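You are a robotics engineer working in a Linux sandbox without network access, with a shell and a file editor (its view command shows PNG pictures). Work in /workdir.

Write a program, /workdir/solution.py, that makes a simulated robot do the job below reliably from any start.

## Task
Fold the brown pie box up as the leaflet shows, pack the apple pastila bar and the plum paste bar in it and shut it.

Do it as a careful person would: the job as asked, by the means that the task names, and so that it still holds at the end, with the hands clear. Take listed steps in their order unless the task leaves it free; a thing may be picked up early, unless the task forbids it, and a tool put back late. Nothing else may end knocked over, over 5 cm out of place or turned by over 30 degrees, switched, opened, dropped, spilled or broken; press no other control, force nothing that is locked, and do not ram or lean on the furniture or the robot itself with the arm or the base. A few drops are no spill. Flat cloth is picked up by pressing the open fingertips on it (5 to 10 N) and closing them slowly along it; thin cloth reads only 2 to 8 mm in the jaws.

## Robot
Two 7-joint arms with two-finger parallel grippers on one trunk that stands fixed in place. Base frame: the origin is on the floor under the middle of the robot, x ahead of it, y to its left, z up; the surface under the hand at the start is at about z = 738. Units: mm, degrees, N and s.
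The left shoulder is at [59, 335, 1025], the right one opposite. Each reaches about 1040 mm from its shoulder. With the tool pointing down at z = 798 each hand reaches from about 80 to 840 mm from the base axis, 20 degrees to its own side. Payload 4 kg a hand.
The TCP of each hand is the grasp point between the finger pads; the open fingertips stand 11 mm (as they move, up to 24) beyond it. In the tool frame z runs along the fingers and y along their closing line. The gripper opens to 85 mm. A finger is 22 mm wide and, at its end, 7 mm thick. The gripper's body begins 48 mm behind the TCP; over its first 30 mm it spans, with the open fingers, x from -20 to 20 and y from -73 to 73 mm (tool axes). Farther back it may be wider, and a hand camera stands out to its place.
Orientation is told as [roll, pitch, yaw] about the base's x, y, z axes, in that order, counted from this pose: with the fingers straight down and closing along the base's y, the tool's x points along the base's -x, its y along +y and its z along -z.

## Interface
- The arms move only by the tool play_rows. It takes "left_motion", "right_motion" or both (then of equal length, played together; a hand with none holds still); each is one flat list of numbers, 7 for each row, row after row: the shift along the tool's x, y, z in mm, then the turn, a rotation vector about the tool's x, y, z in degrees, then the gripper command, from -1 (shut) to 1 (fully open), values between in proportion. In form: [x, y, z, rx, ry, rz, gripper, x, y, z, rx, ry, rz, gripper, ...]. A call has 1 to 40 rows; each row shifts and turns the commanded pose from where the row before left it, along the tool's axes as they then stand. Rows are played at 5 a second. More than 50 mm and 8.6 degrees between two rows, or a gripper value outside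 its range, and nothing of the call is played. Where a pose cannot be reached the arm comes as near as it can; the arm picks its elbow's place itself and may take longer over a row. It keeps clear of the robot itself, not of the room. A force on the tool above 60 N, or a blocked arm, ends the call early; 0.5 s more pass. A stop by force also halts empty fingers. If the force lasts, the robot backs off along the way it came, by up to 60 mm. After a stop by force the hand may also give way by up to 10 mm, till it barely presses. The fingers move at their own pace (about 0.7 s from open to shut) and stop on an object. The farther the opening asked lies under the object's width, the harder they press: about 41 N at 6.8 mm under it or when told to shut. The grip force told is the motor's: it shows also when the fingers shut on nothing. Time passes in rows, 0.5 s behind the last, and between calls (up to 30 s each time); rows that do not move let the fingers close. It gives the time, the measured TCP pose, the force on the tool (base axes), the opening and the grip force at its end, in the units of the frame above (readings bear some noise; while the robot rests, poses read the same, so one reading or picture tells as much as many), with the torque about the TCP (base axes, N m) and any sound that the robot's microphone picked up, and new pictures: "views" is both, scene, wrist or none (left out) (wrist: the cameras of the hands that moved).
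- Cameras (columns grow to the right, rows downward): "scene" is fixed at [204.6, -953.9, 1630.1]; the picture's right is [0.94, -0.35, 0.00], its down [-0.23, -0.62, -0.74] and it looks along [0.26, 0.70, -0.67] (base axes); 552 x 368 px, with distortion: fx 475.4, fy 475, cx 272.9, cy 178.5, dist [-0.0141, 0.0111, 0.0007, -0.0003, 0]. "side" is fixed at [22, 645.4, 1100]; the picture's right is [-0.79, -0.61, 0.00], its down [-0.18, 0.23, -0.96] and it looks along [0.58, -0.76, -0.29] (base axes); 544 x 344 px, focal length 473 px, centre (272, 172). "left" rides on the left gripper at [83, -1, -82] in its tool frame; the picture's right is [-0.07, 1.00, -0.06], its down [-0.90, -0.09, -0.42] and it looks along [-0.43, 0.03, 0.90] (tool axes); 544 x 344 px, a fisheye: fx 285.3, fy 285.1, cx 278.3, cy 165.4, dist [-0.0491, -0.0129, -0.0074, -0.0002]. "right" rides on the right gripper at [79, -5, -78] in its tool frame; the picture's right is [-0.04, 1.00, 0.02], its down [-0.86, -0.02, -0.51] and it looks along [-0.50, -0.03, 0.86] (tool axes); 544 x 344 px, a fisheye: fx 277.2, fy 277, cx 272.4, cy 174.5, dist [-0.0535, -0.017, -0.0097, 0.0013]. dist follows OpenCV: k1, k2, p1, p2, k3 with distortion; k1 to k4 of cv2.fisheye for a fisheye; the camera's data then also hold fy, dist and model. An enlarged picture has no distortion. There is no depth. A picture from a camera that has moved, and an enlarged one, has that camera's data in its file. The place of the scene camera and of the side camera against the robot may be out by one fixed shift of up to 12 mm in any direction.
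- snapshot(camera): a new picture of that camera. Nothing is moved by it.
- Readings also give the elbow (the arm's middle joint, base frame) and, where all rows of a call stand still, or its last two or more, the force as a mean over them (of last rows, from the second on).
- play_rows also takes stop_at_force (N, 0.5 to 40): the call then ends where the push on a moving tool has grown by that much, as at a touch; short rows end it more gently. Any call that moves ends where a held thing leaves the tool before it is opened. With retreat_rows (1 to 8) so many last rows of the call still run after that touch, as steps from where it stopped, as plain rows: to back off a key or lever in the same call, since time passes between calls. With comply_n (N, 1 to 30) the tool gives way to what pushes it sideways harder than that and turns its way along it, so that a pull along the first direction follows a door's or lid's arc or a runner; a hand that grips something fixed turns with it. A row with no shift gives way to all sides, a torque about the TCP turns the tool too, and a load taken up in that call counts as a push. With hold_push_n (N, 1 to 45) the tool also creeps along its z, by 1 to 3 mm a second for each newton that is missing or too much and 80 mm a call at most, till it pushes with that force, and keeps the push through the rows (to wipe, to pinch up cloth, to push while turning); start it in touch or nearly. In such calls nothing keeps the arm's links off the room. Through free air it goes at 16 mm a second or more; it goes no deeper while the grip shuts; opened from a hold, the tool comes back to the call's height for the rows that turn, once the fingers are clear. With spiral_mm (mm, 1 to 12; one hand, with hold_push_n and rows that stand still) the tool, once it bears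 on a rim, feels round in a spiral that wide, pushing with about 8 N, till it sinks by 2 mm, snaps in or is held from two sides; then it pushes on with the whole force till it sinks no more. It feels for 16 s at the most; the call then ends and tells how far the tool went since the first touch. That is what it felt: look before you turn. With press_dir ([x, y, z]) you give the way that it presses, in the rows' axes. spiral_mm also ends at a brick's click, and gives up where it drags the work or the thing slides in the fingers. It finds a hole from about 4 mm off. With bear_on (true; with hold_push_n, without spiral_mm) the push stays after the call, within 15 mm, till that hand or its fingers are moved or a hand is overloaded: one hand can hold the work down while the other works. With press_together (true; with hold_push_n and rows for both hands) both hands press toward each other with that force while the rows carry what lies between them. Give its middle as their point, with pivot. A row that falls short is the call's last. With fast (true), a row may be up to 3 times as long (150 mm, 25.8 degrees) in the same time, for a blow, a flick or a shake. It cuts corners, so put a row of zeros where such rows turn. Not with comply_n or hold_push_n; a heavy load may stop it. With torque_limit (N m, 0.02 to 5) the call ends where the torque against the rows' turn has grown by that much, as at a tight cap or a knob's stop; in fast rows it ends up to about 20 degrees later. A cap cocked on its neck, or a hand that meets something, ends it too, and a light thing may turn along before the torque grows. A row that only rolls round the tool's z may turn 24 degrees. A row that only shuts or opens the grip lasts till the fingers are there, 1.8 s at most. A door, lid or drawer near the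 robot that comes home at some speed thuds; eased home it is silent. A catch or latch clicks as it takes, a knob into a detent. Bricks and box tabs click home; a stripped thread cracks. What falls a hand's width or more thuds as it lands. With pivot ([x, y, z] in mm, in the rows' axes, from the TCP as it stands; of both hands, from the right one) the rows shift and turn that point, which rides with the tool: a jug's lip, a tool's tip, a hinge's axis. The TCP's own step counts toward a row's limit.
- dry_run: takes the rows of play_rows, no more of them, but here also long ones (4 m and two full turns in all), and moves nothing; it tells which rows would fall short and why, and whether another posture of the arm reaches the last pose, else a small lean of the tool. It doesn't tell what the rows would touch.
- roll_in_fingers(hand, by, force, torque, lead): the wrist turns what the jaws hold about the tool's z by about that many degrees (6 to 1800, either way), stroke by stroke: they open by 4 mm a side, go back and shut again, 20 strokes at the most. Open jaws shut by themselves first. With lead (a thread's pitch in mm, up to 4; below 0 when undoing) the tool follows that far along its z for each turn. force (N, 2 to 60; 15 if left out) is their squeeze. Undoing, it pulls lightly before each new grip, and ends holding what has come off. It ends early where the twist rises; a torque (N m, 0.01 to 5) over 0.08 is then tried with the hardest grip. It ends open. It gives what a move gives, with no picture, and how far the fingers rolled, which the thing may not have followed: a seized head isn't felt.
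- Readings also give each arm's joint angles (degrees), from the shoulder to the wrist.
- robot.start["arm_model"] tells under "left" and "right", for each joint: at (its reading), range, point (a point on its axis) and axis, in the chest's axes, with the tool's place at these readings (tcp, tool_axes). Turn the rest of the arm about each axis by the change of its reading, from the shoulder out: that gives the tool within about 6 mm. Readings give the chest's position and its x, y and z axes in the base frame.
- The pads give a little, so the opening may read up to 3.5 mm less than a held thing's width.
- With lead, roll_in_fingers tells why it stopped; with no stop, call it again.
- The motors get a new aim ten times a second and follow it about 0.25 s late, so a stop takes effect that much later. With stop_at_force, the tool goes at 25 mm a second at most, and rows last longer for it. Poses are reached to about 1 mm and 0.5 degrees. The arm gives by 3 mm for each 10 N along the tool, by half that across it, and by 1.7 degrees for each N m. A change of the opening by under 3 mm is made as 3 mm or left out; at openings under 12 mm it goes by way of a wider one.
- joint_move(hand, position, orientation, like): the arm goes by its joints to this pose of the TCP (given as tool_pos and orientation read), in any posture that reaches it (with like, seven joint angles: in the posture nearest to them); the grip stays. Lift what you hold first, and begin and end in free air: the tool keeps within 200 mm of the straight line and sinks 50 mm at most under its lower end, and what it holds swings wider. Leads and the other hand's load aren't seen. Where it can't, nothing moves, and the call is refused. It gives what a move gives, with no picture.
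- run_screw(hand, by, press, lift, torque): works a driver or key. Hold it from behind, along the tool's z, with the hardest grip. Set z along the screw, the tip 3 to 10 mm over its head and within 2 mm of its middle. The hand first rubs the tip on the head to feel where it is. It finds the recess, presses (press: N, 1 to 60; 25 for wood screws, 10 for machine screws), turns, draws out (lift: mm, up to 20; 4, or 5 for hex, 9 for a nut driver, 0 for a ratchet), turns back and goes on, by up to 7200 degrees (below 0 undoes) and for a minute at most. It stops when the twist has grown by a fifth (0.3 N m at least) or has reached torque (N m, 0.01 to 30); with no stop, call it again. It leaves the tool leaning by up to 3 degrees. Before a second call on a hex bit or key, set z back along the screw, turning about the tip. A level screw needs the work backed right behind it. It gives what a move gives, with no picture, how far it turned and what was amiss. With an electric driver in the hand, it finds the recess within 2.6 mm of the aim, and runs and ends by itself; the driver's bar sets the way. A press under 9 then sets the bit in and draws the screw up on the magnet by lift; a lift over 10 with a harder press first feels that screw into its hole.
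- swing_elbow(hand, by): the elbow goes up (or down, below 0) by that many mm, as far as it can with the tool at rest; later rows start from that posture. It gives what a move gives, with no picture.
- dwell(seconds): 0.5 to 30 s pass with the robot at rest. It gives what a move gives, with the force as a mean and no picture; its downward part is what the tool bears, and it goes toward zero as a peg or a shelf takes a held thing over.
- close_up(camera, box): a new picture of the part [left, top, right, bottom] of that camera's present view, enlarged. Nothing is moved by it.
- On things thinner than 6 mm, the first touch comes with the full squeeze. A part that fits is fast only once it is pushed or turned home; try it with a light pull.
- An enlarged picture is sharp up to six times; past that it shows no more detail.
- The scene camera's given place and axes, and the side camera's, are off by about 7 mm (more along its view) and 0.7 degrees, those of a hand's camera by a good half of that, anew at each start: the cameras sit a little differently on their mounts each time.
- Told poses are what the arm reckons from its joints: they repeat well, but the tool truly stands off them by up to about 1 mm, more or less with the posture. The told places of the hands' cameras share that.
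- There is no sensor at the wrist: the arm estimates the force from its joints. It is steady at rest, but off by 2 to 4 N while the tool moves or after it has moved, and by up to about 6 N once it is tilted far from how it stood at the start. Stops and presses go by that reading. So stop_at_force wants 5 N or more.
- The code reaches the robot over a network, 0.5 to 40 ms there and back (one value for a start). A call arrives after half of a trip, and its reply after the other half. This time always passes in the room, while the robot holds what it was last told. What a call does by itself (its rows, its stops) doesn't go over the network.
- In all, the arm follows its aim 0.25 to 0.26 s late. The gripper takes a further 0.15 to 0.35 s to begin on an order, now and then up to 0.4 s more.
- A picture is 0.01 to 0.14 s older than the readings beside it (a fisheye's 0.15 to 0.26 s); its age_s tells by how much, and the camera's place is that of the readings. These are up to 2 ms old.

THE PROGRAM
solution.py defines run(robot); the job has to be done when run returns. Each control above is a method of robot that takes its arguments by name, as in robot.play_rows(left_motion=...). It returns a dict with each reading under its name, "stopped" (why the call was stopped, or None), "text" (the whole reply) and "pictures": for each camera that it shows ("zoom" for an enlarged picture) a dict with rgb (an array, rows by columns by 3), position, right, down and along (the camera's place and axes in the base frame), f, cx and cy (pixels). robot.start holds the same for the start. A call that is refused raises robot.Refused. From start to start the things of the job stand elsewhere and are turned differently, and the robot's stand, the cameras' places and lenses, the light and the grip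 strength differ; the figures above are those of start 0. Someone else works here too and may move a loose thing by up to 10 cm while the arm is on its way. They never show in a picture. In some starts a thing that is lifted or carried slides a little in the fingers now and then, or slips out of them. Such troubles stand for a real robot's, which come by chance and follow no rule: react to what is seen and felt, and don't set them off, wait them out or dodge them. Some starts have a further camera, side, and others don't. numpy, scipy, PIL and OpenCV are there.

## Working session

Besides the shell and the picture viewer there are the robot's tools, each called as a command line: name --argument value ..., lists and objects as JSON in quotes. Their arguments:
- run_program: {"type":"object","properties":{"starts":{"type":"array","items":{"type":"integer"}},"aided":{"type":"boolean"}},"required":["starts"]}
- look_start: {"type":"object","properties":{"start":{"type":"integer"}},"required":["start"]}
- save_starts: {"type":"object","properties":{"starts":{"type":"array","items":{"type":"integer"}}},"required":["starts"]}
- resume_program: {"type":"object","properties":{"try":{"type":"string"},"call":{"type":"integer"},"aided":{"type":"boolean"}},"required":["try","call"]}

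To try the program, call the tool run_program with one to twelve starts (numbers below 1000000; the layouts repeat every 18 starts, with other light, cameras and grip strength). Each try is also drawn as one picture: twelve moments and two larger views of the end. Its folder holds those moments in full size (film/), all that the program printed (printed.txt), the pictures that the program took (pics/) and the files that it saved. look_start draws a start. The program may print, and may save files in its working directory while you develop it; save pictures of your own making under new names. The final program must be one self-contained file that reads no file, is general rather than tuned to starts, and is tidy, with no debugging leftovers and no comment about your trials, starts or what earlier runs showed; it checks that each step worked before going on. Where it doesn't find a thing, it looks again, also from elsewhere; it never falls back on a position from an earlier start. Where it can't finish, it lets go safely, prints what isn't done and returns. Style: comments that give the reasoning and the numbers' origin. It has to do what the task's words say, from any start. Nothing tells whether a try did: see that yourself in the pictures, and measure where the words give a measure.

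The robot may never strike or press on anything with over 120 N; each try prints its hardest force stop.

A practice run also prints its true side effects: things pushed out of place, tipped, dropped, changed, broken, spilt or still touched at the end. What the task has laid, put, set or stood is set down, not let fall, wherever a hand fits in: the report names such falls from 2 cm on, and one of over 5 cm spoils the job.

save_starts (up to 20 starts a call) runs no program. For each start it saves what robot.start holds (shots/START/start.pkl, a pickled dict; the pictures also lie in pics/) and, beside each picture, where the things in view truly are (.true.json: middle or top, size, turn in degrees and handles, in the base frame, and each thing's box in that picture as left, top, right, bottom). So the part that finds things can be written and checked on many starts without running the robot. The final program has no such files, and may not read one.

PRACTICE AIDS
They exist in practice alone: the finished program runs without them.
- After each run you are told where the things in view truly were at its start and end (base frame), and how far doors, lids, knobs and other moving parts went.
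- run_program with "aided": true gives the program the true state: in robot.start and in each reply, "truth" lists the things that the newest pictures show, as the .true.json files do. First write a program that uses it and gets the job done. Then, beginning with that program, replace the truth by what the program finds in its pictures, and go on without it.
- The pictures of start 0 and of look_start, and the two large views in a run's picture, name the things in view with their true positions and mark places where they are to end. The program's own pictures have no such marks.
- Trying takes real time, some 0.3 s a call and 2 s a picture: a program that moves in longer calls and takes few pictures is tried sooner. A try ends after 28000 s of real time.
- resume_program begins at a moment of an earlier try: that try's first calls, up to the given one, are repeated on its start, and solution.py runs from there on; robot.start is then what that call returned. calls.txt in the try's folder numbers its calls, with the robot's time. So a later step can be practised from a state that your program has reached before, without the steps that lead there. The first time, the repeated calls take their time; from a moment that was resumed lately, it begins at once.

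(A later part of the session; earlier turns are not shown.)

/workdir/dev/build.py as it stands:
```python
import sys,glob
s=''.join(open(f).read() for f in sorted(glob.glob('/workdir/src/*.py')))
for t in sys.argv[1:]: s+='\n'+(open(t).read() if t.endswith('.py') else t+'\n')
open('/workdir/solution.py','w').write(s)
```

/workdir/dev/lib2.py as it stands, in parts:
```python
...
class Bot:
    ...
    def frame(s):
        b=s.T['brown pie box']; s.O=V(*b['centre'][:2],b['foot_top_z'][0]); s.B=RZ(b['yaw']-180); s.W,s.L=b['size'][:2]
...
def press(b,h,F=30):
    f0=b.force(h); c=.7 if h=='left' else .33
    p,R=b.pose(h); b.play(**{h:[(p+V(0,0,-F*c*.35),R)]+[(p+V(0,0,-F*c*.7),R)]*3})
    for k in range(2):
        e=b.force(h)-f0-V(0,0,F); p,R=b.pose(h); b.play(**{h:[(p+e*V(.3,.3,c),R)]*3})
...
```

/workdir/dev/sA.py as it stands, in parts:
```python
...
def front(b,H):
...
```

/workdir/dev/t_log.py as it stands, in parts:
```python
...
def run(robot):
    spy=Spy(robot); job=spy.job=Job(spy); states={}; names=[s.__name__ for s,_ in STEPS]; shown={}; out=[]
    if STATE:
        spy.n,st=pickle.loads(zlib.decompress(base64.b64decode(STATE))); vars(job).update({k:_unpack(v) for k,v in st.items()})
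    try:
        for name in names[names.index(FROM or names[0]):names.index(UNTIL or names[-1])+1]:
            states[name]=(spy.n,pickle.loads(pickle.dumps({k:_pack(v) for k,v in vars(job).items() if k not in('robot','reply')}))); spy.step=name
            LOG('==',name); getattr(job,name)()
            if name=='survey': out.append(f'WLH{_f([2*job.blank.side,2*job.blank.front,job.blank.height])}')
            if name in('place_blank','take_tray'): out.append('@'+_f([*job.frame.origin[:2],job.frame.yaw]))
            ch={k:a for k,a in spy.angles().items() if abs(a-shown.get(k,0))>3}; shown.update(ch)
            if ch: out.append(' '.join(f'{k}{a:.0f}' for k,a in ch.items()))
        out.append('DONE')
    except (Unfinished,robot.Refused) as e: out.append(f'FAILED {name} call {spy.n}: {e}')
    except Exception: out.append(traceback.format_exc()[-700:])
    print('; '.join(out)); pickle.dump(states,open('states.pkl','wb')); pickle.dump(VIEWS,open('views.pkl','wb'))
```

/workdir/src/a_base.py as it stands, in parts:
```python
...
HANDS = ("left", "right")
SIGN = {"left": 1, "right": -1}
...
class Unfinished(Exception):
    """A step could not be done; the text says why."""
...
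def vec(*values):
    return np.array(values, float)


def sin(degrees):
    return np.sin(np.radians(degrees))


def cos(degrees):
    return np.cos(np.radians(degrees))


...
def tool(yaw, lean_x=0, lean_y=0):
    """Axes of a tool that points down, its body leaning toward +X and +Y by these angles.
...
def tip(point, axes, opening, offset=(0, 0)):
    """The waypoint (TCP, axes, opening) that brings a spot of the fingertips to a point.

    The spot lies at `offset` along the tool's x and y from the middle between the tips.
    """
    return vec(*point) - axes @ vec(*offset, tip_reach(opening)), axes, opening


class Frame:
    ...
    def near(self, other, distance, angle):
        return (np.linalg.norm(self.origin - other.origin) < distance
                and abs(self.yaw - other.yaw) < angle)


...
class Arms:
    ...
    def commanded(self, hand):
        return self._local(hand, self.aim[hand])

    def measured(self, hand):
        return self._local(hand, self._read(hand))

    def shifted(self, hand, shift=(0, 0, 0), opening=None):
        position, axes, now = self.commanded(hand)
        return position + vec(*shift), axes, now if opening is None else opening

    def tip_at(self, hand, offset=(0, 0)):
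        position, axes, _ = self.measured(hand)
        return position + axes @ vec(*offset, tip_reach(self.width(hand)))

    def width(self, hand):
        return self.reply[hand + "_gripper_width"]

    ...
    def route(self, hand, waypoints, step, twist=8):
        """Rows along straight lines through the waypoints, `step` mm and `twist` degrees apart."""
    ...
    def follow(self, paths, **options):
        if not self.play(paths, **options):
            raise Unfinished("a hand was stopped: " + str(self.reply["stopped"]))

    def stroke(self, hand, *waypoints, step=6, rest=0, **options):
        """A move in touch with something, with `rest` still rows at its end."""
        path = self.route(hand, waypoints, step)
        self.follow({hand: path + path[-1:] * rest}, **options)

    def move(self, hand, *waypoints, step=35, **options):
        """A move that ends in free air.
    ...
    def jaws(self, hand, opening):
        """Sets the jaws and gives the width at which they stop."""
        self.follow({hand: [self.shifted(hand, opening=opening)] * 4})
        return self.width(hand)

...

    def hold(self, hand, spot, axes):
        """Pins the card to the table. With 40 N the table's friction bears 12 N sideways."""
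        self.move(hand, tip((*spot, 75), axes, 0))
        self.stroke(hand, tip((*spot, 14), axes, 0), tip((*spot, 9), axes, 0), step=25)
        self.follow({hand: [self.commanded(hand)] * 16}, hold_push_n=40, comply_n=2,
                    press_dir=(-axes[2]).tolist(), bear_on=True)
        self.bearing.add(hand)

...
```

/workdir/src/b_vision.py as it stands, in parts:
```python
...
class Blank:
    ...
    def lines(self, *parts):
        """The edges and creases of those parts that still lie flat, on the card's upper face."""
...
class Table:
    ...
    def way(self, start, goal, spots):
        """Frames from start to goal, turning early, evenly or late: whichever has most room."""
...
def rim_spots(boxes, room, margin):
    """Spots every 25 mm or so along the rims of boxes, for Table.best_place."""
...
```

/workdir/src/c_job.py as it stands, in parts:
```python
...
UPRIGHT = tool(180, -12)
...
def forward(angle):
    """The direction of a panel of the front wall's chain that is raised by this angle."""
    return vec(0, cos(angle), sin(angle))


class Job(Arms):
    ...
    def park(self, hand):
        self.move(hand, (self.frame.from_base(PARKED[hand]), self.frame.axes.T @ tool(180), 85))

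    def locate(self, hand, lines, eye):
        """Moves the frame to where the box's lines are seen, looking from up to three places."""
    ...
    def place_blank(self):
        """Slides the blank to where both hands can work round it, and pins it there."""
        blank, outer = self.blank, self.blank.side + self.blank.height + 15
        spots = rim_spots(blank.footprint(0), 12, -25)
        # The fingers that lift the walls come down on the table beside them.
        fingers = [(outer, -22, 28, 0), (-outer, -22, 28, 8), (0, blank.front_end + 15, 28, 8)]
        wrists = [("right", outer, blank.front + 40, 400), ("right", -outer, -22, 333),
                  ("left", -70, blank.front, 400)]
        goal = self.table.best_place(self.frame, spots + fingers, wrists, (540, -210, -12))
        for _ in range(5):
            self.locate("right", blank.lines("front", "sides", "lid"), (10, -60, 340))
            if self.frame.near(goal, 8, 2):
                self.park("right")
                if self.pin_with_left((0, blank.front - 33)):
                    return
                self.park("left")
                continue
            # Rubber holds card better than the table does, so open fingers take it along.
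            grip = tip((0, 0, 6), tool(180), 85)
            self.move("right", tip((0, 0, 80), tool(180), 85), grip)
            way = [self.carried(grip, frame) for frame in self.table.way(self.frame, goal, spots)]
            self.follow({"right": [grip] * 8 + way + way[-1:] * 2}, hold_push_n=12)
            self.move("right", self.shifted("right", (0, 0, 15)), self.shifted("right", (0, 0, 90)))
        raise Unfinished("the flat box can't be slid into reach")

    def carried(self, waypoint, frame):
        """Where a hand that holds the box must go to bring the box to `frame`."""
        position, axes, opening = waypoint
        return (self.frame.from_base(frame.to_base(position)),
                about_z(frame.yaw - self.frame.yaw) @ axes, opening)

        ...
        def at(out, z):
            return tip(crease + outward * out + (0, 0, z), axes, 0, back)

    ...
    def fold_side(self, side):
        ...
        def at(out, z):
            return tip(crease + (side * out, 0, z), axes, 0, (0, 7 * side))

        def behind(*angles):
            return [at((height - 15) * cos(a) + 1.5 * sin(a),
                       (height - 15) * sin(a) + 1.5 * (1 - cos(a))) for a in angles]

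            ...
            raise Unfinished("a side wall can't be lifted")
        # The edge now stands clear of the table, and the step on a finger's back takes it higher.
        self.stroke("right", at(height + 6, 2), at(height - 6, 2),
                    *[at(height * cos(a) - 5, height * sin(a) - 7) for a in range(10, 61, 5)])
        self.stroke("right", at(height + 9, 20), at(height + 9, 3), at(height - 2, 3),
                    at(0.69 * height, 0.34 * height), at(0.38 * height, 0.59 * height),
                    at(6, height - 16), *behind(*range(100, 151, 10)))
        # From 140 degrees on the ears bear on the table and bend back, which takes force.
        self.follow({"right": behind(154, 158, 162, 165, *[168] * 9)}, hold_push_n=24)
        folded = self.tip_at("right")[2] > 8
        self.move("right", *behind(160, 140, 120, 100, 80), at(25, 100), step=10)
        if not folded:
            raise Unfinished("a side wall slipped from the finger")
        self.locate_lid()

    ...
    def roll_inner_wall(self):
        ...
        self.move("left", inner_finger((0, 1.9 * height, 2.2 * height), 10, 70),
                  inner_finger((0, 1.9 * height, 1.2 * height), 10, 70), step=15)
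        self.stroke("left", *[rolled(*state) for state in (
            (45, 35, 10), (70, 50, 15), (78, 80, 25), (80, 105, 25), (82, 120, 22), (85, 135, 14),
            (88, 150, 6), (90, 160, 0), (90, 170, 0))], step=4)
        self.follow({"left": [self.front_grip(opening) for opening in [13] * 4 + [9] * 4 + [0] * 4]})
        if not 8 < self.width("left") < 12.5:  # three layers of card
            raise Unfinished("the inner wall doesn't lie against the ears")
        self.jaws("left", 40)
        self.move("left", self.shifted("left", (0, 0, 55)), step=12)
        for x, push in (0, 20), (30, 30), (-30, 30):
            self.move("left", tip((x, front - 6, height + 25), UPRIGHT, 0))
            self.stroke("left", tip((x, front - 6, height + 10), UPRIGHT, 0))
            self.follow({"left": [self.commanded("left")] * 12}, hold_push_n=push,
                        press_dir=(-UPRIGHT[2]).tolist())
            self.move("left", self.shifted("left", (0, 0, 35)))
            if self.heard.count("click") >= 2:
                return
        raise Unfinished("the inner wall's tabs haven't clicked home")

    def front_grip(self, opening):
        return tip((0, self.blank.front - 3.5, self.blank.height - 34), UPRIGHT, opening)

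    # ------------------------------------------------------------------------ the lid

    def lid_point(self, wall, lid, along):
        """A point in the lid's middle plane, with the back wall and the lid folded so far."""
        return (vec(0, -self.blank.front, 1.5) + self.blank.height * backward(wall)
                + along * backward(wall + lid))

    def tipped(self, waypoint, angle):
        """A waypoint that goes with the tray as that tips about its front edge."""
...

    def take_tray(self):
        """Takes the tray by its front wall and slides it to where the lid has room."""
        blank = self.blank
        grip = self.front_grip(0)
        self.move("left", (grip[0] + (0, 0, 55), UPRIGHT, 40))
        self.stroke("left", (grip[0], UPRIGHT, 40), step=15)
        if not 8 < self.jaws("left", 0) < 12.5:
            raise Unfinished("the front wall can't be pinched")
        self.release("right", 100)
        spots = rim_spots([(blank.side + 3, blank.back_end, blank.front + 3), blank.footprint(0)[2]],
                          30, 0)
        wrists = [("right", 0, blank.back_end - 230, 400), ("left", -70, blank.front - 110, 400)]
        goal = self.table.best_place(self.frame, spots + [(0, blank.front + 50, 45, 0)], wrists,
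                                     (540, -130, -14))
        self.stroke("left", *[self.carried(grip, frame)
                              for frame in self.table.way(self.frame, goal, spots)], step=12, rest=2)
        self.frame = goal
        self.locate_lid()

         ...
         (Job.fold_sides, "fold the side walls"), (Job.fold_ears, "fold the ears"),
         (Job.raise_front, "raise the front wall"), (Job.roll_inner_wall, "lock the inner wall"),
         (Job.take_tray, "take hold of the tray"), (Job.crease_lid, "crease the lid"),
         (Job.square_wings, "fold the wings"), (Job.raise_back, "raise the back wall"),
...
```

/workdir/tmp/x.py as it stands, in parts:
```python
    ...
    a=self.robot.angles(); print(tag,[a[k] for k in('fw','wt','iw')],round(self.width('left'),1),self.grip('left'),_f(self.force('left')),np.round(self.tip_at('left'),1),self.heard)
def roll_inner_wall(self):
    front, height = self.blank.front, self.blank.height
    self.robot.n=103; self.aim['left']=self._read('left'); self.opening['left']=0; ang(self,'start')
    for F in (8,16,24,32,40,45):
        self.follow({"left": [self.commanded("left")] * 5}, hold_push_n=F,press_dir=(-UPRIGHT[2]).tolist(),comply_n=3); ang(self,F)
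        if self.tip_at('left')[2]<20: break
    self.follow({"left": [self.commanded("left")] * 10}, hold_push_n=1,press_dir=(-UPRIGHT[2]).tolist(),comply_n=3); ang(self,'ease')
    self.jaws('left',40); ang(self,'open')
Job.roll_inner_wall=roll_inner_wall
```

resume_program --try "047_start16" --call 103 --aided true

```text
start 16: the program ran to its end; ended at 350 s after 8 calls; force stops 0; side effects: pie box is still touched; picture: runs/049_start16/film.png
truly, at the start (base frame, mm): brown pie box middle [550.0, -223.0, 742.0], turned 166.0 degrees; apple pastila bar middle [498.0, 128.0, 761.0], turned 167.0 degrees; brown pie box inside top [550.0, -225.0, 743.0], turned 166.0 degrees; plum paste bar middle [519.0, 204.0, 761.0], turned 170.0 degrees; sweets board middle [517.0, 166.0, 747.0], turned 75.0 degrees; brown pie box right side middle [450.0, -199.0, 742.0], turned to -0.0 degrees (shut 90.0, open 0.0); brown pie box right back ear middle [424.0, -306.0, 742.0], turned to 0.0 degrees (shut 90.0, open 0.0); brown pie box back wall middle [524.0, -333.0, 742.0], turned to -0.0 degrees (shut 90.0, open 0.0); brown pie box right front ear middle [476.0, -93.0, 742.0], turned to -0.0 degrees (shut 90.0, open 0.0); brown pie box left side middle [651.0, -248.0, 742.0], turned to -0.0 degrees (shut 90.0, open 0.0); brown pie box front wall middle [577.0, -114.0, 742.0], turned to -0.0 degrees (shut 90.0, open 0.0); brown pie box left back ear middle [625.0, -354.0, 742.0], turned to 0.0 degrees (shut 90.0, open 0.0); brown pie box right lid wing middle [408.0, -420.0, 742.0], turned to 0.0 degrees (shut 90.0, open 0.0); brown pie box lid middle [499.0, -438.0, 742.0], turned to 0.0 degrees (shut 90.0, open 0.0); brown pie box wall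 top middle [584.0, -82.0, 742.0], turned to -0.0 degrees (shut 90.0, open 0.0); brown pie box inner wall middle [592.0, -51.0, 742.0], turned to 0.0 degrees (shut 90.0, open 0.0)
truly, at the end (base frame, mm): brown pie box middle [537.0, -208.0, 742.0], turned 168.0 degrees; apple pastila bar middle [498.0, 128.0, 761.0], turned 167.0 degrees; brown pie box inside top [536.0, -210.0, 743.0], turned 168.0 degrees; plum paste bar middle [519.0, 204.0, 761.0], turned 170.0 degrees; brown pie box front wall middle [554.0, -126.0, 771.0], turned to 89.6 degrees (shut 90.0, open 0.0); brown pie box inner wall middle [552.0, -133.0, 772.0], turned to 98.0 degrees (shut 90.0, open 0.0); brown pie box wall top middle [553.0, -129.0, 800.0], turned to 81.2 degrees (shut 90.0, open 0.0); brown pie box right front ear middle [508.0, -120.0, 771.0], turned to 89.6 degrees (shut 90.0, open 0.0); brown pie box left front ear middle [598.0, -139.0, 771.0], turned to 89.6 degrees (shut 90.0, open 0.0); brown pie box right back ear middle [476.0, -279.0, 771.0], turned to 87.5 degrees (shut 90.0, open 0.0); brown pie box left back ear middle [564.0, -298.0, 771.0], turned to 86.9 degrees (shut 90.0, open 0.0); brown pie box back wall middle [514.0, -319.0, 742.0], turned to 0.0 degrees (shut 90.0, open 0.0); brown pie box right side middle [464.0, -193.0, 771.0], turned to 89.3 degrees (shut 90.0, open 0.0); brown pie box left side middle [610.0, -223.0, 771.0], turned to 88.8 degrees (shut 90.0, open 0.0); brown pie box lid middle [492.0, -424.0, 742.0], turned to -0.0 degrees (shut 90.0, open 0.0); brown pie box left lid wing middle [581.0, -446.0, 742.0], turned to 0.0 degrees (shut 90.0, open 0.0)
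truly, parts that move: brown pie box right side turns from 90 (shut) to 0 (open) degrees: -0 at the start, -0 to 89.6 on the way, 89.3 at the end; brown pie box right back ear turns from 90 (shut) to 0 (open) degrees: 0 at the start, 0 to 87.5 on the way, 87.5 at the end; brown pie box back wall turns from 90 (shut) to 0 (open) degrees: -0 at the start, -0 to -0 on the way, 0 at the end; brown pie box right front ear turns from 90 (shut) to 0 (open) degrees: -0 at the start, -0 to 89.8 on the way, 89.6 at the end; brown pie box left side turns from 90 (shut) to 0 (open) degrees: -0 at the start, -0 to 89.6 on the way, 88.8 at the end; brown pie box front wall turns from 90 (shut) to 0 (open) degrees: -0 at the start, -0 to 90.2 on the way, 89.6 at the end; brown pie box left back ear turns from 90 (shut) to 0 (open) degrees: 0 at the start, 0 to 86.9 on the way, 86.9 at the end; brown pie box right lid wing turns from 90 (shut) to 0 (open) degrees: 0 at the start, 0 to 0 on the way, 0 at the end
start [90.0, 69.8, 110.2] 9.6 23.5 [-2 1 4] [-1.4 80.7 26.5] 
8 [90.0, 69.9, 110.1] 9.2 23.2 [-3 2 9] [-1.4 80.7 26.5] 
16 [90.2, 70.0, 110.1] 9.2 23.3 [-3 3 17] [-1.3 80.5 26.4] 
24 [90.0, 70.7, 109.4] 9.2 23.3 [-2 2 22] [-1.3 80.6 26.3] 
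32 [90.0, 79.9, 100.5] 9.6 24.3 [-0 1 30] [-1.2 80.5 25.5] click, click
40 [89.8, 80.6, 99.8] 9.6 24.6 [-0 1 37] [-0.9 80.6 23.1] click, click
45 [90.0, 81.9, 98.5] 9.2 25.2 [1 1 38] [-0.3 80.5 14.5] click, click
ease [90.0, 82.1, 98.3] 9.2 24.2 [4 -1 1] [-0.8 80.7 14. ] click, click
open [89.6, 81.2, 98.0] 40.3 0.0 [-1 -1 -1] [-2.4 81.7 15.9] click, click
ns89 fs89 nfe90 ffe90 nbe88 fbe87 fw90 wt81 iw98; DONE
```

```bash
cd /workdir && cat > dev/ed.py <<'E'
import glob
def rep(old,new):
    hits=[f for f in glob.glob('/workdir/src/*.py') if old in open(f).read()]
    assert len(hits)==1,(hits,old); s=open(hits[0]).read(); assert s.count(old)==1,(s.count(old),old)
    open(hits[0],'w').write(s.replace(old,new))
def between(a,b,new):
    """replaces from the start of a up to (not including) b"""
    f,=[f for f in glob.glob('/workdir/src/*.py') if a in open(f).read()]; s=open(f).read(); assert s.count(a)==1,a
    i=s.index(a); j=s.index(b,i) if b else len(s); open(f,'w').write(s[:i]+new+s[j:])
E
PYTHONPATH=dev python3 - <<'E'
from ed import *
between("    def hold(self, hand, spot, axes):",None,'''    def press(self, hand, force, rows, **options):
        """Pushes straight down, giving way sideways so that the bending arm drags nothing."""
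        waypoint = self.commanded(hand)
        self.follow({hand: [waypoint] * rows}, hold_push_n=force, comply_n=2,
                    press_dir=(-waypoint[1][2]).tolist(), **options)

    def hold(self, hand, spot, axes):
        """Pins the card to the table. With 40 N the table's friction bears 12 N sideways."""
        self.move(hand, tip((*spot, 75), axes, 0))
        self.stroke(hand, tip((*spot, 14), axes, 0), tip((*spot, 9), axes, 0), step=25)
        self.press(hand, 40, 16, bear_on=True)
        self.bearing.add(hand)

    def release(self, hand, lift=75):
        """Eases a push off before lifting, so that the card isn't flicked away."""
        self.bearing.discard(hand)
        self.press(hand, 1, 14)
        self.move(hand, self.shifted(hand, (0, 0, 6)), self.shifted(hand, (0, 0, lift)))
''')
between('''        self.jaws("left", 40)
        self.move("left", self.shifted("left", (0, 0, 55)), step=12)''',"    def front_grip",'''        # Let go now, the tabs would spring back off their slots. Pads that are pushed till
        # they slide down the wall draw the tabs in.
        for force in 22, 28, 34, 40, 45, 45:
            if self.heard.count("click") < 2 and self.tip_at("left")[2] > height - 38:
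                self.press("left", force, 5)
        self.press("left", 1, 10)
        if self.heard.count("click") < 2:
            raise Unfinished("the inner wall's tabs haven't clicked home")
        self.jaws("left", 40)
        self.move("left", self.shifted("left", (0, 0, 70)), step=12)
        self.move("left", tip((0, front - 6, height + 25), UPRIGHT, 0))
        self.stroke("left", tip((0, front - 6, height + 10), UPRIGHT, 0))
        self.press("left", 28, 12)  # seats them to their full depth
        self.release("left", 30)

''')
rep("self.blank.height - 34), UPRIGHT, opening)","self.blank.height - 33), UPRIGHT, opening)")
rep('''        for _ in range(5):
            self.locate("right", blank.lines("front", "sides", "lid"), (10, -60, 340))
            if self.frame.near(goal, 8, 2):''','''        for slack in 1, 1, 1, 2, 3, 4:
            self.locate("right", blank.lines("front", "sides", "lid"), (10, -60, 340))
            if self.frame.near(goal, 10 * slack, 3.5 * slack):''')
rep('''            self.move("right", self.shifted("right", (0, 0, 15)), self.shifted("right", (0, 0, 90)))
''','''            self.move("right", self.shifted("right", (0, 0, 15)), self.shifted("right", (0, 0, 90)))
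            self.frame = goal
''')
E
python3 dev/build.py dev/t_log.py
```

```text
(no output)
```

run_program --starts '[9,0,5]' --aided true

```text
start 9: the program ran to its end; ended at 357 s after 112 calls; force stops 0; side effects: pie box is still touched; pie box front is still touched; pie box inner is still touched; picture: runs/050_start9/film.png
truly, at the start (base frame, mm): brown pie box middle [623.0, -236.0, 747.0], turned 172.0 degrees; apple pastila bar middle [591.0, 150.0, 764.0], turned 125.0 degrees; brown pie box inside top [623.0, -237.0, 748.0], turned 172.0 degrees; plum paste bar middle [558.0, 79.0, 764.0], turned -57.0 degrees; brown pie box right back ear middle [505.0, -315.0, 747.0], turned to 0.0 degrees (shut 90.0, open 0.0); brown pie box right lid wing middle [502.0, -410.0, 747.0], turned to 0.0 degrees (shut 90.0, open 0.0); brown pie box back wall middle [610.0, -331.0, 747.0], turned to -0.0 degrees (shut 90.0, open 0.0); brown pie box lid middle [597.0, -421.0, 747.0], turned to 0.0 degrees (shut 90.0, open 0.0); brown pie box right side middle [519.0, -221.0, 747.0], turned to -0.0 degrees (shut 90.0, open 0.0); brown pie box lid flap middle [585.0, -506.0, 747.0], turned to 0.0 degrees (shut 90.0, open 0.0); brown pie box left back ear middle [714.0, -345.0, 747.0], turned to 0.0 degrees (shut 90.0, open 0.0); brown pie box left lid wing middle [691.0, -437.0, 747.0], turned to 0.0 degrees (shut 90.0, open 0.0); brown pie box right front ear middle [533.0, -122.0, 747.0], turned to -0.0 degrees (shut 90.0, open 0.0); brown pie box left side middle [728.0, -251.0, 747.0], turned to -0.0 degrees (shut 90.0, open 0.0); brown pie box front wall middle [637.0, -141.0, 747.0], turned to -0.0 degrees (shut 90.0,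 open 0.0); brown pie box wall top middle [641.0, -113.0, 747.0], turned to -0.0 degrees (shut 90.0, open 0.0)
truly, at the end (base frame, mm): brown pie box middle [546.0, -218.0, 747.0], turned 173.0 degrees; apple pastila bar middle [591.0, 150.0, 764.0], turned 125.0 degrees; brown pie box inside top [546.0, -219.0, 748.0], turned 173.0 degrees; plum paste bar middle [558.0, 79.0, 764.0], turned -57.0 degrees; brown pie box wall top middle [555.0, -149.0, 794.0], turned to 93.5 degrees (shut 90.0, open 0.0); brown pie box inner wall middle [553.0, -160.0, 772.0], turned to 66.7 degrees (shut 90.0, open 0.0); brown pie box front wall middle [555.0, -146.0, 771.0], turned to 88.7 degrees (shut 90.0, open 0.0); brown pie box right front ear middle [505.0, -143.0, 771.0], turned to 89.6 degrees (shut 90.0, open 0.0); brown pie box left front ear middle [605.0, -156.0, 771.0], turned to 89.6 degrees (shut 90.0, open 0.0); brown pie box left back ear middle [592.0, -294.0, 771.0], turned to 87.3 degrees (shut 90.0, open 0.0); brown pie box right back ear middle [483.0, -280.0, 771.0], turned to 87.4 degrees (shut 90.0, open 0.0); brown pie box back wall middle [534.0, -313.0, 747.0], turned to 0.0 degrees (shut 90.0, open 0.0); brown pie box left side middle [627.0, -228.0, 771.0], turned to 89.7 degrees (shut 90.0, open 0.0); brown pie box right side middle [465.0, -207.0, 771.0], turned to 89.8 degrees (shut 90.0, open 0.0); brown pie box lid middle [522.0, -403.0, 747.0], turned to -0.0 degrees (shut 90.0, open 0.0); brown pie box left lid wing middle [616.0, -418.0, 747.0], turned to 0.0 degrees (shut 90.0, open 0.0)
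truly, parts that move: brown pie box right back ear turns from 90 (shut) to 0 (open) degrees: 0 at the start, -76.6 to 150.4 on the way, 87.4 at the end; brown pie box right lid wing turns from 90 (shut) to 0 (open) degrees: 0 at the start, 0 to 0 on the way, 0 at the end; brown pie box back wall turns from 90 (shut) to 0 (open) degrees: -0 at the start, -1.6 to 0.7 on the way, 0 at the end; brown pie box lid turns from 90 (shut) to 0 (open) degrees: 0 at the start, 0 to 0.1 on the way, -0 at the end; brown pie box right side turns from 90 (shut) to 0 (open) degrees: -0 at the start, -0 to 160.5 on the way, 89.8 at the end; brown pie box lid flap turns from 90 (shut) to 0 (open) degrees: 0 at the start, 0 to 0 on the way, 0 at the end; brown pie box left back ear turns from 90 (shut) to 0 (open) degrees: 0 at the start, -33.5 to 150.4 on the way, 87.3 at the end; brown pie box left lid wing turns from 90 (shut) to 0 (open) degrees: 0 at the start, 0 to 0 on the way, 0 at the end
WLH[163 144 48]; @[551 -221 -8]; ns86 fs81 nfe-36 ffe-13 nbe-36 fbe-13; nfe87 ffe88 nbe87 fbe87; fw31 wt32; FAILED roll_inner_wall call 112: the inner wall doesn't lie against the ears

start 0: the program ran to its end; ended at 403 s after 129 calls; force stops 0; side effects: pie box is still touched; pie box front is still touched; pie box inner is still touched; picture: runs/050_start0/film.png
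truly, at the start (base frame, mm): brown pie box middle [591.0, -141.0, 740.0], turned 132.0 degrees; apple pastila bar middle [536.0, 229.0, 757.0], turned 19.0 degrees; brown pie box inside top [590.0, -142.0, 741.0], turned 132.0 degrees; plum paste bar middle [516.0, 316.0, 757.0], turned 11.0 degrees; brown pie box back wall middle [514.0, -210.0, 740.0], turned to -0.0 degrees (shut 90.0, open 0.0); brown pie box right back ear middle [449.0, -138.0, 740.0], turned to 0.0 degrees (shut 90.0, open 0.0); brown pie box right side middle [525.0, -68.0, 740.0], turned to -0.0 degrees (shut 90.0, open 0.0); brown pie box lid middle [442.0, -277.0, 740.0], turned to 0.0 degrees (shut 90.0, open 0.0); brown pie box left back ear middle [581.0, -282.0, 740.0], turned to 0.0 degrees (shut 90.0, open 0.0); brown pie box right lid wing middle [381.0, -215.0, 740.0], turned to 0.0 degrees (shut 90.0, open 0.0); brown pie box left side middle [657.0, -213.0, 740.0], turned to -0.0 degrees (shut 90.0, open 0.0); brown pie box left lid wing middle [498.0, -343.0, 740.0], turned to 0.0 degrees (shut 90.0, open 0.0); brown pie box front wall middle [667.0, -71.0, 740.0], turned to -0.0 degrees (shut 90.0, open 0.0); brown pie box right front ear middle [600.0, 0.0, 740.0], turned to -0.0 degrees (shut 90.0, open 0.0); brown pie box wall top middle [689.0, -51.0, 740.0], turned to -0.0 degrees (shut 90.0, open 0.0); brown pie box lid flap middle [373.0, -340.0, 740.0], turned to 0.0 degrees (shut 90.0, open 0.0)
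truly, at the end (base frame, mm): brown pie box middle [531.0, -195.0, 740.0], turned 157.0 degrees; apple pastila bar middle [536.0, 229.0, 757.0], turned 19.0 degrees; brown pie box inside top [531.0, -196.0, 741.0], turned 157.0 degrees; plum paste bar middle [516.0, 316.0, 757.0], turned 11.0 degrees; brown pie box wall top middle [560.0, -126.0, 793.0], turned to 61.0 degrees (shut 90.0, open 0.0); brown pie box inner wall middle [559.0, -129.0, 769.0], turned to 118.6 degrees (shut 90.0, open 0.0); brown pie box front wall middle [561.0, -123.0, 766.0], turned to 90.4 degrees (shut 90.0, open 0.0); brown pie box right front ear middle [519.0, -109.0, 767.0], turned to 90.0 degrees (shut 90.0, open 0.0); brown pie box left front ear middle [602.0, -144.0, 767.0], turned to 90.0 degrees (shut 90.0, open 0.0); brown pie box right back ear middle [462.0, -247.0, 767.0], turned to 87.3 degrees (shut 90.0, open 0.0); brown pie box left back ear middle [543.0, -281.0, 767.0], turned to 87.4 degrees (shut 90.0, open 0.0); brown pie box back wall middle [491.0, -290.0, 740.0], turned to 0.0 degrees (shut 90.0, open 0.0); brown pie box right side middle [464.0, -166.0, 766.0], turned to 87.8 degrees (shut 90.0, open 0.0); brown pie box left side middle [598.0, -223.0, 766.0], turned to 87.8 degrees (shut 90.0, open 0.0); brown pie box lid middle [453.0, -381.0, 740.0], turned to -0.0 degrees (shut 90.0, open 0.0); brown pie box right lid wing middle [372.0, -350.0, 740.0], turned to 0.0 degrees (shut 90.0, open 0.0)
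truly, parts that move: brown pie box back wall turns from 90 (shut) to 0 (open) degrees: -0 at the start, -0.9 to 0.2 on the way, 0 at the end; brown pie box right back ear turns from 90 (shut) to 0 (open) degrees: 0 at the start, -77.2 to 150.3 on the way, 87.3 at the end; brown pie box right side turns from 90 (shut) to 0 (open) degrees: -0 at the start, -0 to 160.7 on the way, 87.8 at the end; brown pie box lid turns from 90 (shut) to 0 (open) degrees: 0 at the start, -0.1 to 0.1 on the way, -0 at the end; brown pie box left back ear turns from 90 (shut) to 0 (open) degrees: 0 at the start, -60.1 to 150.6 on the way, 87.4 at the end; brown pie box right lid wing turns from 90 (shut) to 0 (open) degrees: 0 at the start, 0 to 0 on the way, 0 at the end; brown pie box left side turns from 90 (shut) to 0 (open) degrees: -0 at the start, -0 to 156.1 on the way, 87.8 at the end; brown pie box left lid wing turns from 90 (shut) to 0 (open) degrees: 0 at the start, 0 to 0 on the way, 0 at the end
WLH[143 155 52]; @[536 -199 -24]; ns86 fs84 nfe-37 ffe-30 nbe-37 fbe-30; nfe87 ffe88 nbe87 fbe87; fw32 wt10 iw27; FAILED roll_inner_wall call 129: a hand was stopped: stopped in row 5 (left hand): the arm was blocked; the commanded pose is now the measured one

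start 5: the program ran to its end; ended at 146 s after 40 calls; force stops 0; side effects: none; picture: runs/050_start5/film.png
truly, at the start (base frame, mm): brown pie box middle [588.0, 8.0, 742.0], turned -131.0 degrees; apple pastila bar middle [655.0, 350.0, 760.0], turned -167.0 degrees; brown pie box inside top [589.0, 7.0, 743.0], turned -131.0 degrees; plum paste bar middle [593.0, 422.0, 760.0], turned 43.0 degrees; sweets board middle [626.0, 372.0, 747.0], turned -47.0 degrees; brown pie box right front ear middle [440.0, -10.0, 742.0], turned to -0.0 degrees (shut 90.0, open 0.0); brown pie box right side middle [515.0, -76.0, 742.0], turned to -0.0 degrees (shut 90.0, open 0.0); brown pie box wall top middle [491.0, 93.0, 742.0], turned to -0.0 degrees (shut 90.0, open 0.0); brown pie box inner wall middle [468.0, 113.0, 742.0], turned to 0.0 degrees (shut 90.0, open 0.0); brown pie box front wall middle [514.0, 73.0, 742.0], turned to -0.0 degrees (shut 90.0, open 0.0); brown pie box left front ear middle [586.0, 158.0, 742.0], turned to -0.0 degrees (shut 90.0, open 0.0); brown pie box right back ear middle [589.0, -140.0, 742.0], turned to 0.0 degrees (shut 90.0, open 0.0); brown pie box back wall middle [663.0, -57.0, 742.0], turned to -0.0 degrees (shut 90.0, open 0.0)
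truly, at the end (base frame, mm): brown pie box middle [592.0, -129.0, 742.0], turned -136.0 degrees; apple pastila bar middle [655.0, 350.0, 760.0], turned -167.0 degrees; brown pie box inside top [593.0, -131.0, 743.0], turned -136.0 degrees; plum paste bar middle [593.0, 422.0, 760.0], turned 43.0 degrees; brown pie box back wall middle [661.0, -200.0, 742.0], turned to 0.0 degrees (shut 90.0, open 0.0); brown pie box front wall middle [522.0, -59.0, 742.0], turned to 0.0 degrees (shut 90.0, open 0.0); brown pie box right side middle [512.0, -208.0, 742.0], turned to 0.0 degrees (shut 90.0, open 0.0); brown pie box left side middle [671.0, -51.0, 742.0], turned to 0.0 degrees (shut 90.0, open 0.0); brown pie box wall top middle [501.0, -37.0, 742.0], turned to -0.0 degrees (shut 90.0, open 0.0); brown pie box right back ear middle [580.0, -277.0, 742.0], turned to 0.0 degrees (shut 90.0, open 0.0); brown pie box left back ear middle [739.0, -121.0, 742.0], turned to 0.0 degrees (shut 90.0, open 0.0); brown pie box right front ear middle [442.0, -136.0, 742.0], turned to 0.0 degrees (shut 90.0, open 0.0); brown pie box left front ear middle [601.0, 20.0, 742.0], turned to 0.0 degrees (shut 90.0, open 0.0); brown pie box inner wall middle [480.0, -16.0, 742.0], turned to -0.0 degrees (shut 90.0, open 0.0); brown pie box lid middle [726.0, -267.0, 742.0], turned to -0.0 degrees (shut 90.0, open 0.0); brown pie box right lid wing middle [657.0, -339.0, 742.0], turned to 0.0 degrees (shut 90.0, open 0.0)
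truly, parts that move: brown pie box right front ear turns from 90 (shut) to 0 (open) degrees: -0 at the start, -0 to -0 on the way, 0 at the end; brown pie box right side turns from 90 (shut) to 0 (open) degrees: -0 at the start, -0 to -0 on the way, 0 at the end; brown pie box wall top turns from 90 (shut) to 0 (open) degrees: -0 at the start, -0 to -0 on the way, -0 at the end; brown pie box inner wall turns from 90 (shut) to 0 (open) degrees: 0 at the start, 0 to 0 on the way, -0 at the end; brown pie box front wall turns from 90 (shut) to 0 (open) degrees: -0 at the start, -0 to -0 on the way, 0 at the end; brown pie box left front ear turns from 90 (shut) to 0 (open) degrees: -0 at the start, -0 to -0 on the way, 0 at the end; brown pie box right back ear turns from 90 (shut) to 0 (open) degrees: 0 at the start, 0 to 0 on the way, 0 at the end; brown pie box back wall turns from 90 (shut) to 0 (open) degrees: -0 at the start, -0 to -0 on the way, 0 at the end
WLH[168 143 54]; FAILED place_blank call 40: the flat box can't be slid into reach
```

```bash
cd /workdir && for s in 9 0; do cut -c1-190 runs/050_start$s/log.txt | grep -E "fold_side\+2[26]"; cut -c1-190 runs/050_start$s/log.txt | sed -n '/== raise_front/,$p' | tail -n +12; echo; done; grep place_blank+2[12] runs/050_start5/log.txt | cut -c1-120 | head -4
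```

```text
41 fold_side+22 | r p[-64 -33 23] e[-3 -0 3] F[-8 0 9] g0.0/18 | ns=138 nfe=-6 nbe=-6
42 fold_side+26 | r p[-57 -33 12] e[-1 0 2] F[-9 -2 23] g0.0/18 | ns=160 nfe=-77 nbe=-77
51 fold_side+22 | r p[64 -33 24] e[3 0 5] F[4 -1 8] g0.0/26 | fs=136 ffe=-3 fbe=-3
52 fold_side+26 | r p[62 -32 16] e[6 1 6] F[0 -2 24] g0.0/26 | fs=148 ffe=-34 fbe=-34
99 lift_edge+23 | l p[2 164 35] e[2 6 -1] F[-1 9 4] g0.0/19 | wt=26 iw=15
100 lift_edge+25 | l p[1 191 23] e[1 -2 -1] F[1 -1 -1] g0.0/20 | wt=8 iw=1
101 raise_front+21 | l p[-1 147 37] e[-0 -0 1] F[1 -1 -1] g70.0/0 |
102 raise_front+22 | l p[-0 148 9] e[0 -0 2] F[0 1 4] g70.4/1 |
103 raise_front+23 | l p[-1 96 41] e[-0 2 -0] F[0 3 2] g70.7/2 | fw=9 wt=52 iw=13
104 raise_front+26 | l p[-0 120 35] e[-0 -5 -0] F[3 -5 0] g2.9/26 | fw=12 wt=63
105 raise_front+30 | l p[-2 96 69] e[-2 -1 -10] F[3 -3 -12] g3.2/27 | fw=59 wt=26 iw=3
106 raise_front+31 | l p[-2 108 59] e[-2 -6 -5] F[3 -8 -7] g3.2/27 | fw=44 wt=36 iw=8
107 raise_front+32 | l p[-3 108 63] e[-2 -7 -4] F[1 -0 -0] g50.4/0 | fw=32 wt=33 iw=3
108 raise_front+33 | l p[-0 125 121] e[0 0 -1] F[1 0 0] g50.4/0 | fw=31
== roll_inner_wall
109 roll_inner_wall+14 | l p[0 198 52] e[-1 -0 0] F[1 1 -0] g70.4/0 |
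110 roll_inner_wall+16 | l p[2 62 39] e[0 -2 4] F[2 1 5] g38.3/1 | ns=90 fs=90 nfe=89 ffe=89 fw=84 wt=93 iw=15
111 roll_inner_wall+16 | l p[1 65 26] e[1 -1 7] F[-0 1 10] g19.3/7 | fw=89 wt=96 iw=63
112 roll_inner_wall+19 | l p[1 65 26] e[1 -3 11] F[-2 1 16] g18.4/32 | wt=94 iw=67

53 fold_side+22 | r p[-50 -27 25] e[-3 0 3] F[-5 1 7] g0.0/23 | ns=139 nfe=-7 nbe=-7
54 fold_side+26 | r p[-43 -27 13] e[-0 0 2] F[-4 -2 24] g0.0/23 | ns=161 nfe=-77 nbe=-77
63 fold_side+22 | r p[51 -27 26] e[3 1 5] F[4 1 7] g0.0/33 | fs=137 ffe=-4 fbe=-4
64 fold_side+26 | r p[46 -26 15] e[3 2 4] F[1 -1 19] g0.0/34 | fs=156 ffe=-60 fbe=-60
111 lift_edge+23 | l p[1 173 39] e[1 3 2] F[-2 9 3] g0.0/32 | wt=18 iw=29
112 lift_edge+25 | l p[-0 202 23] e[-0 -5 -0] F[-0 -1 -1] g0.0/33 | wt=4 iw=10
113 raise_front+21 | l p[-1 161 36] e[-0 0 0] F[1 -2 -1] g70.6/0 |
114 raise_front+22 | l p[-1 161 9] e[0 -0 1] F[0 -0 1] g71.0/0 |
115 raise_front+23 | l p[0 104 46] e[1 1 2] F[1 3 0] g71.0/2 | fw=12 wt=24 iw=43
116 raise_front+26 | l p[1 133 37] e[1 -1 -0] F[2 -2 -2] g2.7/36 | iw=54
117 raise_front+30 | l p[-2 105 75] e[-2 -0 -9] F[1 -2 -11] g3.1/36 | fw=61 wt=8 iw=21
118 raise_front+31 | l p[-2 120 64] e[-2 -3 -4] F[-1 -4 -6] g3.1/36 | fw=42 wt=12 iw=35
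119 raise_front+32 | l p[-2 120 67] e[-2 -3 -4] F[0 0 -2] g49.9/0 | fw=32 wt=10 iw=27
120 raise_front+33 | l p[-0 133 126] e[1 -0 0] F[0 -1 -1] g49.9/0 |
== roll_inner_wall
121 roll_inner_wall+14 | l p[1 211 56] e[-0 0 -1] F[1 0 -1] g69.8/0 |
122 roll_inner_wall+16 | l p[2 79 45] e[1 -0 3] F[1 -0 4] g70.6/2 | nfe=89 fw=86 wt=26 iw=71
123 roll_inner_wall+16 | l p[1 69 30] e[1 -2 9] F[-2 -3 8] g20.3/16 | fs=86 ffe=90 fw=90 wt=36 iw=119
124 roll_inner_wall+19 | l p[1 74 24] e[0 -0 5] F[-1 -2 5] g9.4/41 | fs=88 wt=58 iw=122
125 press+3 | l p[1 74 24] e[0 -0 5] F[-3 -0 21] g9.4/42 |
126 press+3 | l p[1 74 24] e[0 -0 5] F[-2 -1 26] g9.4/41 | wt=60 iw=120
127 press+3 | l p[1 74 24] e[0 -0 5] F[-2 -1 32] g9.4/41 |
128 press+3 | l p[1 74 24] e[0 0 5] F[-2 -1 40] g9.4/40 | ns=88
129 press+3 | l p[1 74 24] e[0 -0 5] F[0 -1 2] g9.4/40 | stopped in row 5 (left hand): the arm was blocked; the commanded pose is now the measured one

18 place_blank+21 | r p[-36 -36 3] e[6 3 -4] F[4 5 12] g86.4/2 | brown[-33 -28 2 -5 0]
19 place_blank+21 | r p[-101 -96 3] e[5 3 -4] F[3 4 12] g86.4/2 | brown[-91 -79 2 -4 0]
20 place_blank+22 | r p[-106 -99 84] e[0 0 -12] F[-1 1 -1] g85.2/0 |
23 place_blank+21 | r p[-12 -19 3] e[4 2 -4] F[2 5 12] g86.4/2 | brown[-10 -13 2 -1 0]
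```

```bash
cd /workdir && PYTHONPATH=dev python3 - <<'E'
from ed import *
between('''            # Rubber holds card better''','''            self.frame = goal
        raise''','''            self.slide_blank(self.table.way(self.frame, goal, spots))
''')
rep('''            self.slide_blank(self.table.way(self.frame, goal, spots))
            self.frame = goal
''','''            self.slide_blank(self.table.way(self.frame, goal, spots))
''')
rep('''    def carried(self, waypoint, frame):''','''    def slide_blank(self, way):
        """Rubber holds card better than the table does, so two fingers take the blank along."""
        def finger(hand, z):
            y = SIGN[hand] * (self.blank.front + self.blank.height + 25)
            return tip((0, y, z), tool(180, 0, 20 if hand == "left" else 0), 0)

        for hand in "right", "left":
            self.move(hand, finger(hand, 90), finger(hand, 10))
        # These depths bend each arm as far as about 10 N do.
        pressed = {"left": finger("left", -2), "right": finger("right", -1)}
        self.follow({hand: self.route(hand, [pressed[hand]], 3)
                     + [self.carried(pressed[hand], frame) for frame in way] for hand in HANDS})
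        self.frame = way[-1]
        self.follow({hand: self.route(hand, [finger(hand, 90)], 10) for hand in HANDS})
        self.park("left")

    def carried(self, waypoint, frame):''')
between("    def roll_inner_wall(self):","    # ------------------------------------------------------------------------ the lid",'''    def roll_inner_wall(self):
        """Rolls the inner wall over the front ears; ends with all three layers pinched."""
        height = self.blank.height
        # The hand works toward the near end of the wall, to leave the far end to the other one.
        foot = vec(42 - self.blank.side, self.blank.front, 0)

        def inner_finger(point, lean, opening):
            return tip(foot + point, tool(180, -20, lean), opening, (0, opening / 2))

        def rolled(wall, roll, lean):
            """The inner finger bears on the inner wall; late on, the outer one backs the front."""
            point = ((0, 0, 3.5) + height * forward(wall) + 7 * forward(wall + roll / 2)
                     + (height - 16) * forward(wall + roll) + 1.5 * forward(wall + roll - 90))
            span = (point @ forward(wall + 90) + 2.5) / cos(lean + wall - 90)
            return inner_finger(point, lean, span if roll > 110 else 70)

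        self.move("left", inner_finger((0, 1.9 * height, 2.2 * height), 10, 70),
                  inner_finger((0, 1.9 * height, 1.2 * height), 10, 70), step=15)
        self.stroke("left", *[rolled(*state) for state in (
            (45, 35, 10), (70, 50, 15), (78, 80, 25), (80, 105, 25), (82, 120, 22), (85, 135, 14),
            (88, 150, 6), (90, 158, 0))], step=4)
        # The tabs now scrape over the floor. They jam if pushed down, so the hand pulls up a little.
        for opening, rise in (13, 1), (8, 1), (0, 1), (0, 3), (0, 6), (0, 9):
            z = self.tip_at("left")[2] + rise
            self.stroke("left", tip(foot + (0, -3.5, z), tool(180, -20), opening), rest=3)
            if self.width("left") < 11:
                break
        if not 8 < self.width("left") < 11:  # three layers of card
            raise Unfinished("the inner wall doesn't lie against the ears")

    def lock_tabs(self):
        """The left hand keeps the tabs over their slots while the right one presses them home."""
        blank = self.blank
        self.stroke("left", self.measured("left"))
        self.release("right", 90)
        spot, axes = (blank.side - 22, blank.front - 5), tool(90, 8, -30)
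        self.move("right", tip((spot[0], spot[1] - 50, blank.height + 45), axes, 0),
                  tip((*spot, blank.height + 12), axes, 0, (7, 0)))
        # A hard pinch would hold the inner wall up by friction.
        self.jaws("left", self.width("left") - 0.8)
        for force in 32, 45, 45:
            self.press("right", force, 12)
            if self.heard.count("click") >= 2:
                break
            self.jaws("left", self.jaws("left", 0) - 0.8)
        self.jaws("left", 0)
        self.release("right", 25)
        self.move("right", self.shifted("right", (0, -120, 30)))
        if self.heard.count("click") < 2:
            raise Unfinished("the inner wall's tabs haven't clicked home")

''')
between('''    def take_tray(self):''','''        spots = rim_spots([(blank.side + 3''','''    def place_tray(self):
        """Slides the tray, held by its front wall, to where the lid has room."""
        blank, grip = self.blank, self.commanded("left")
''')
rep('''(Job.roll_inner_wall, "lock the inner wall"),
         (Job.take_tray, "take hold of the tray"),''','''(Job.roll_inner_wall, "roll the inner wall"),
         (Job.lock_tabs, "lock its tabs"),
         (Job.place_tray, "make room for the lid"),''')
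rep('''            return [at((height - 15) * cos(a) + 1.5 * sin(a),
                       (height - 15) * sin(a) + 1.5 * (1 - cos(a))) for a in angles]''','''            return [at((height - 12) * cos(a) + 1.5 * sin(a),
                       (height - 12) * sin(a) + 1.5 * (1 - cos(a))) for a in angles]''')
rep("hold_push_n=24)","hold_push_n=30)")
E
sed -i "s/'take_tray'/'place_tray'/" dev/t_log.py
python3 dev/build.py dev/t_log.py
```

```text
(no output)
```

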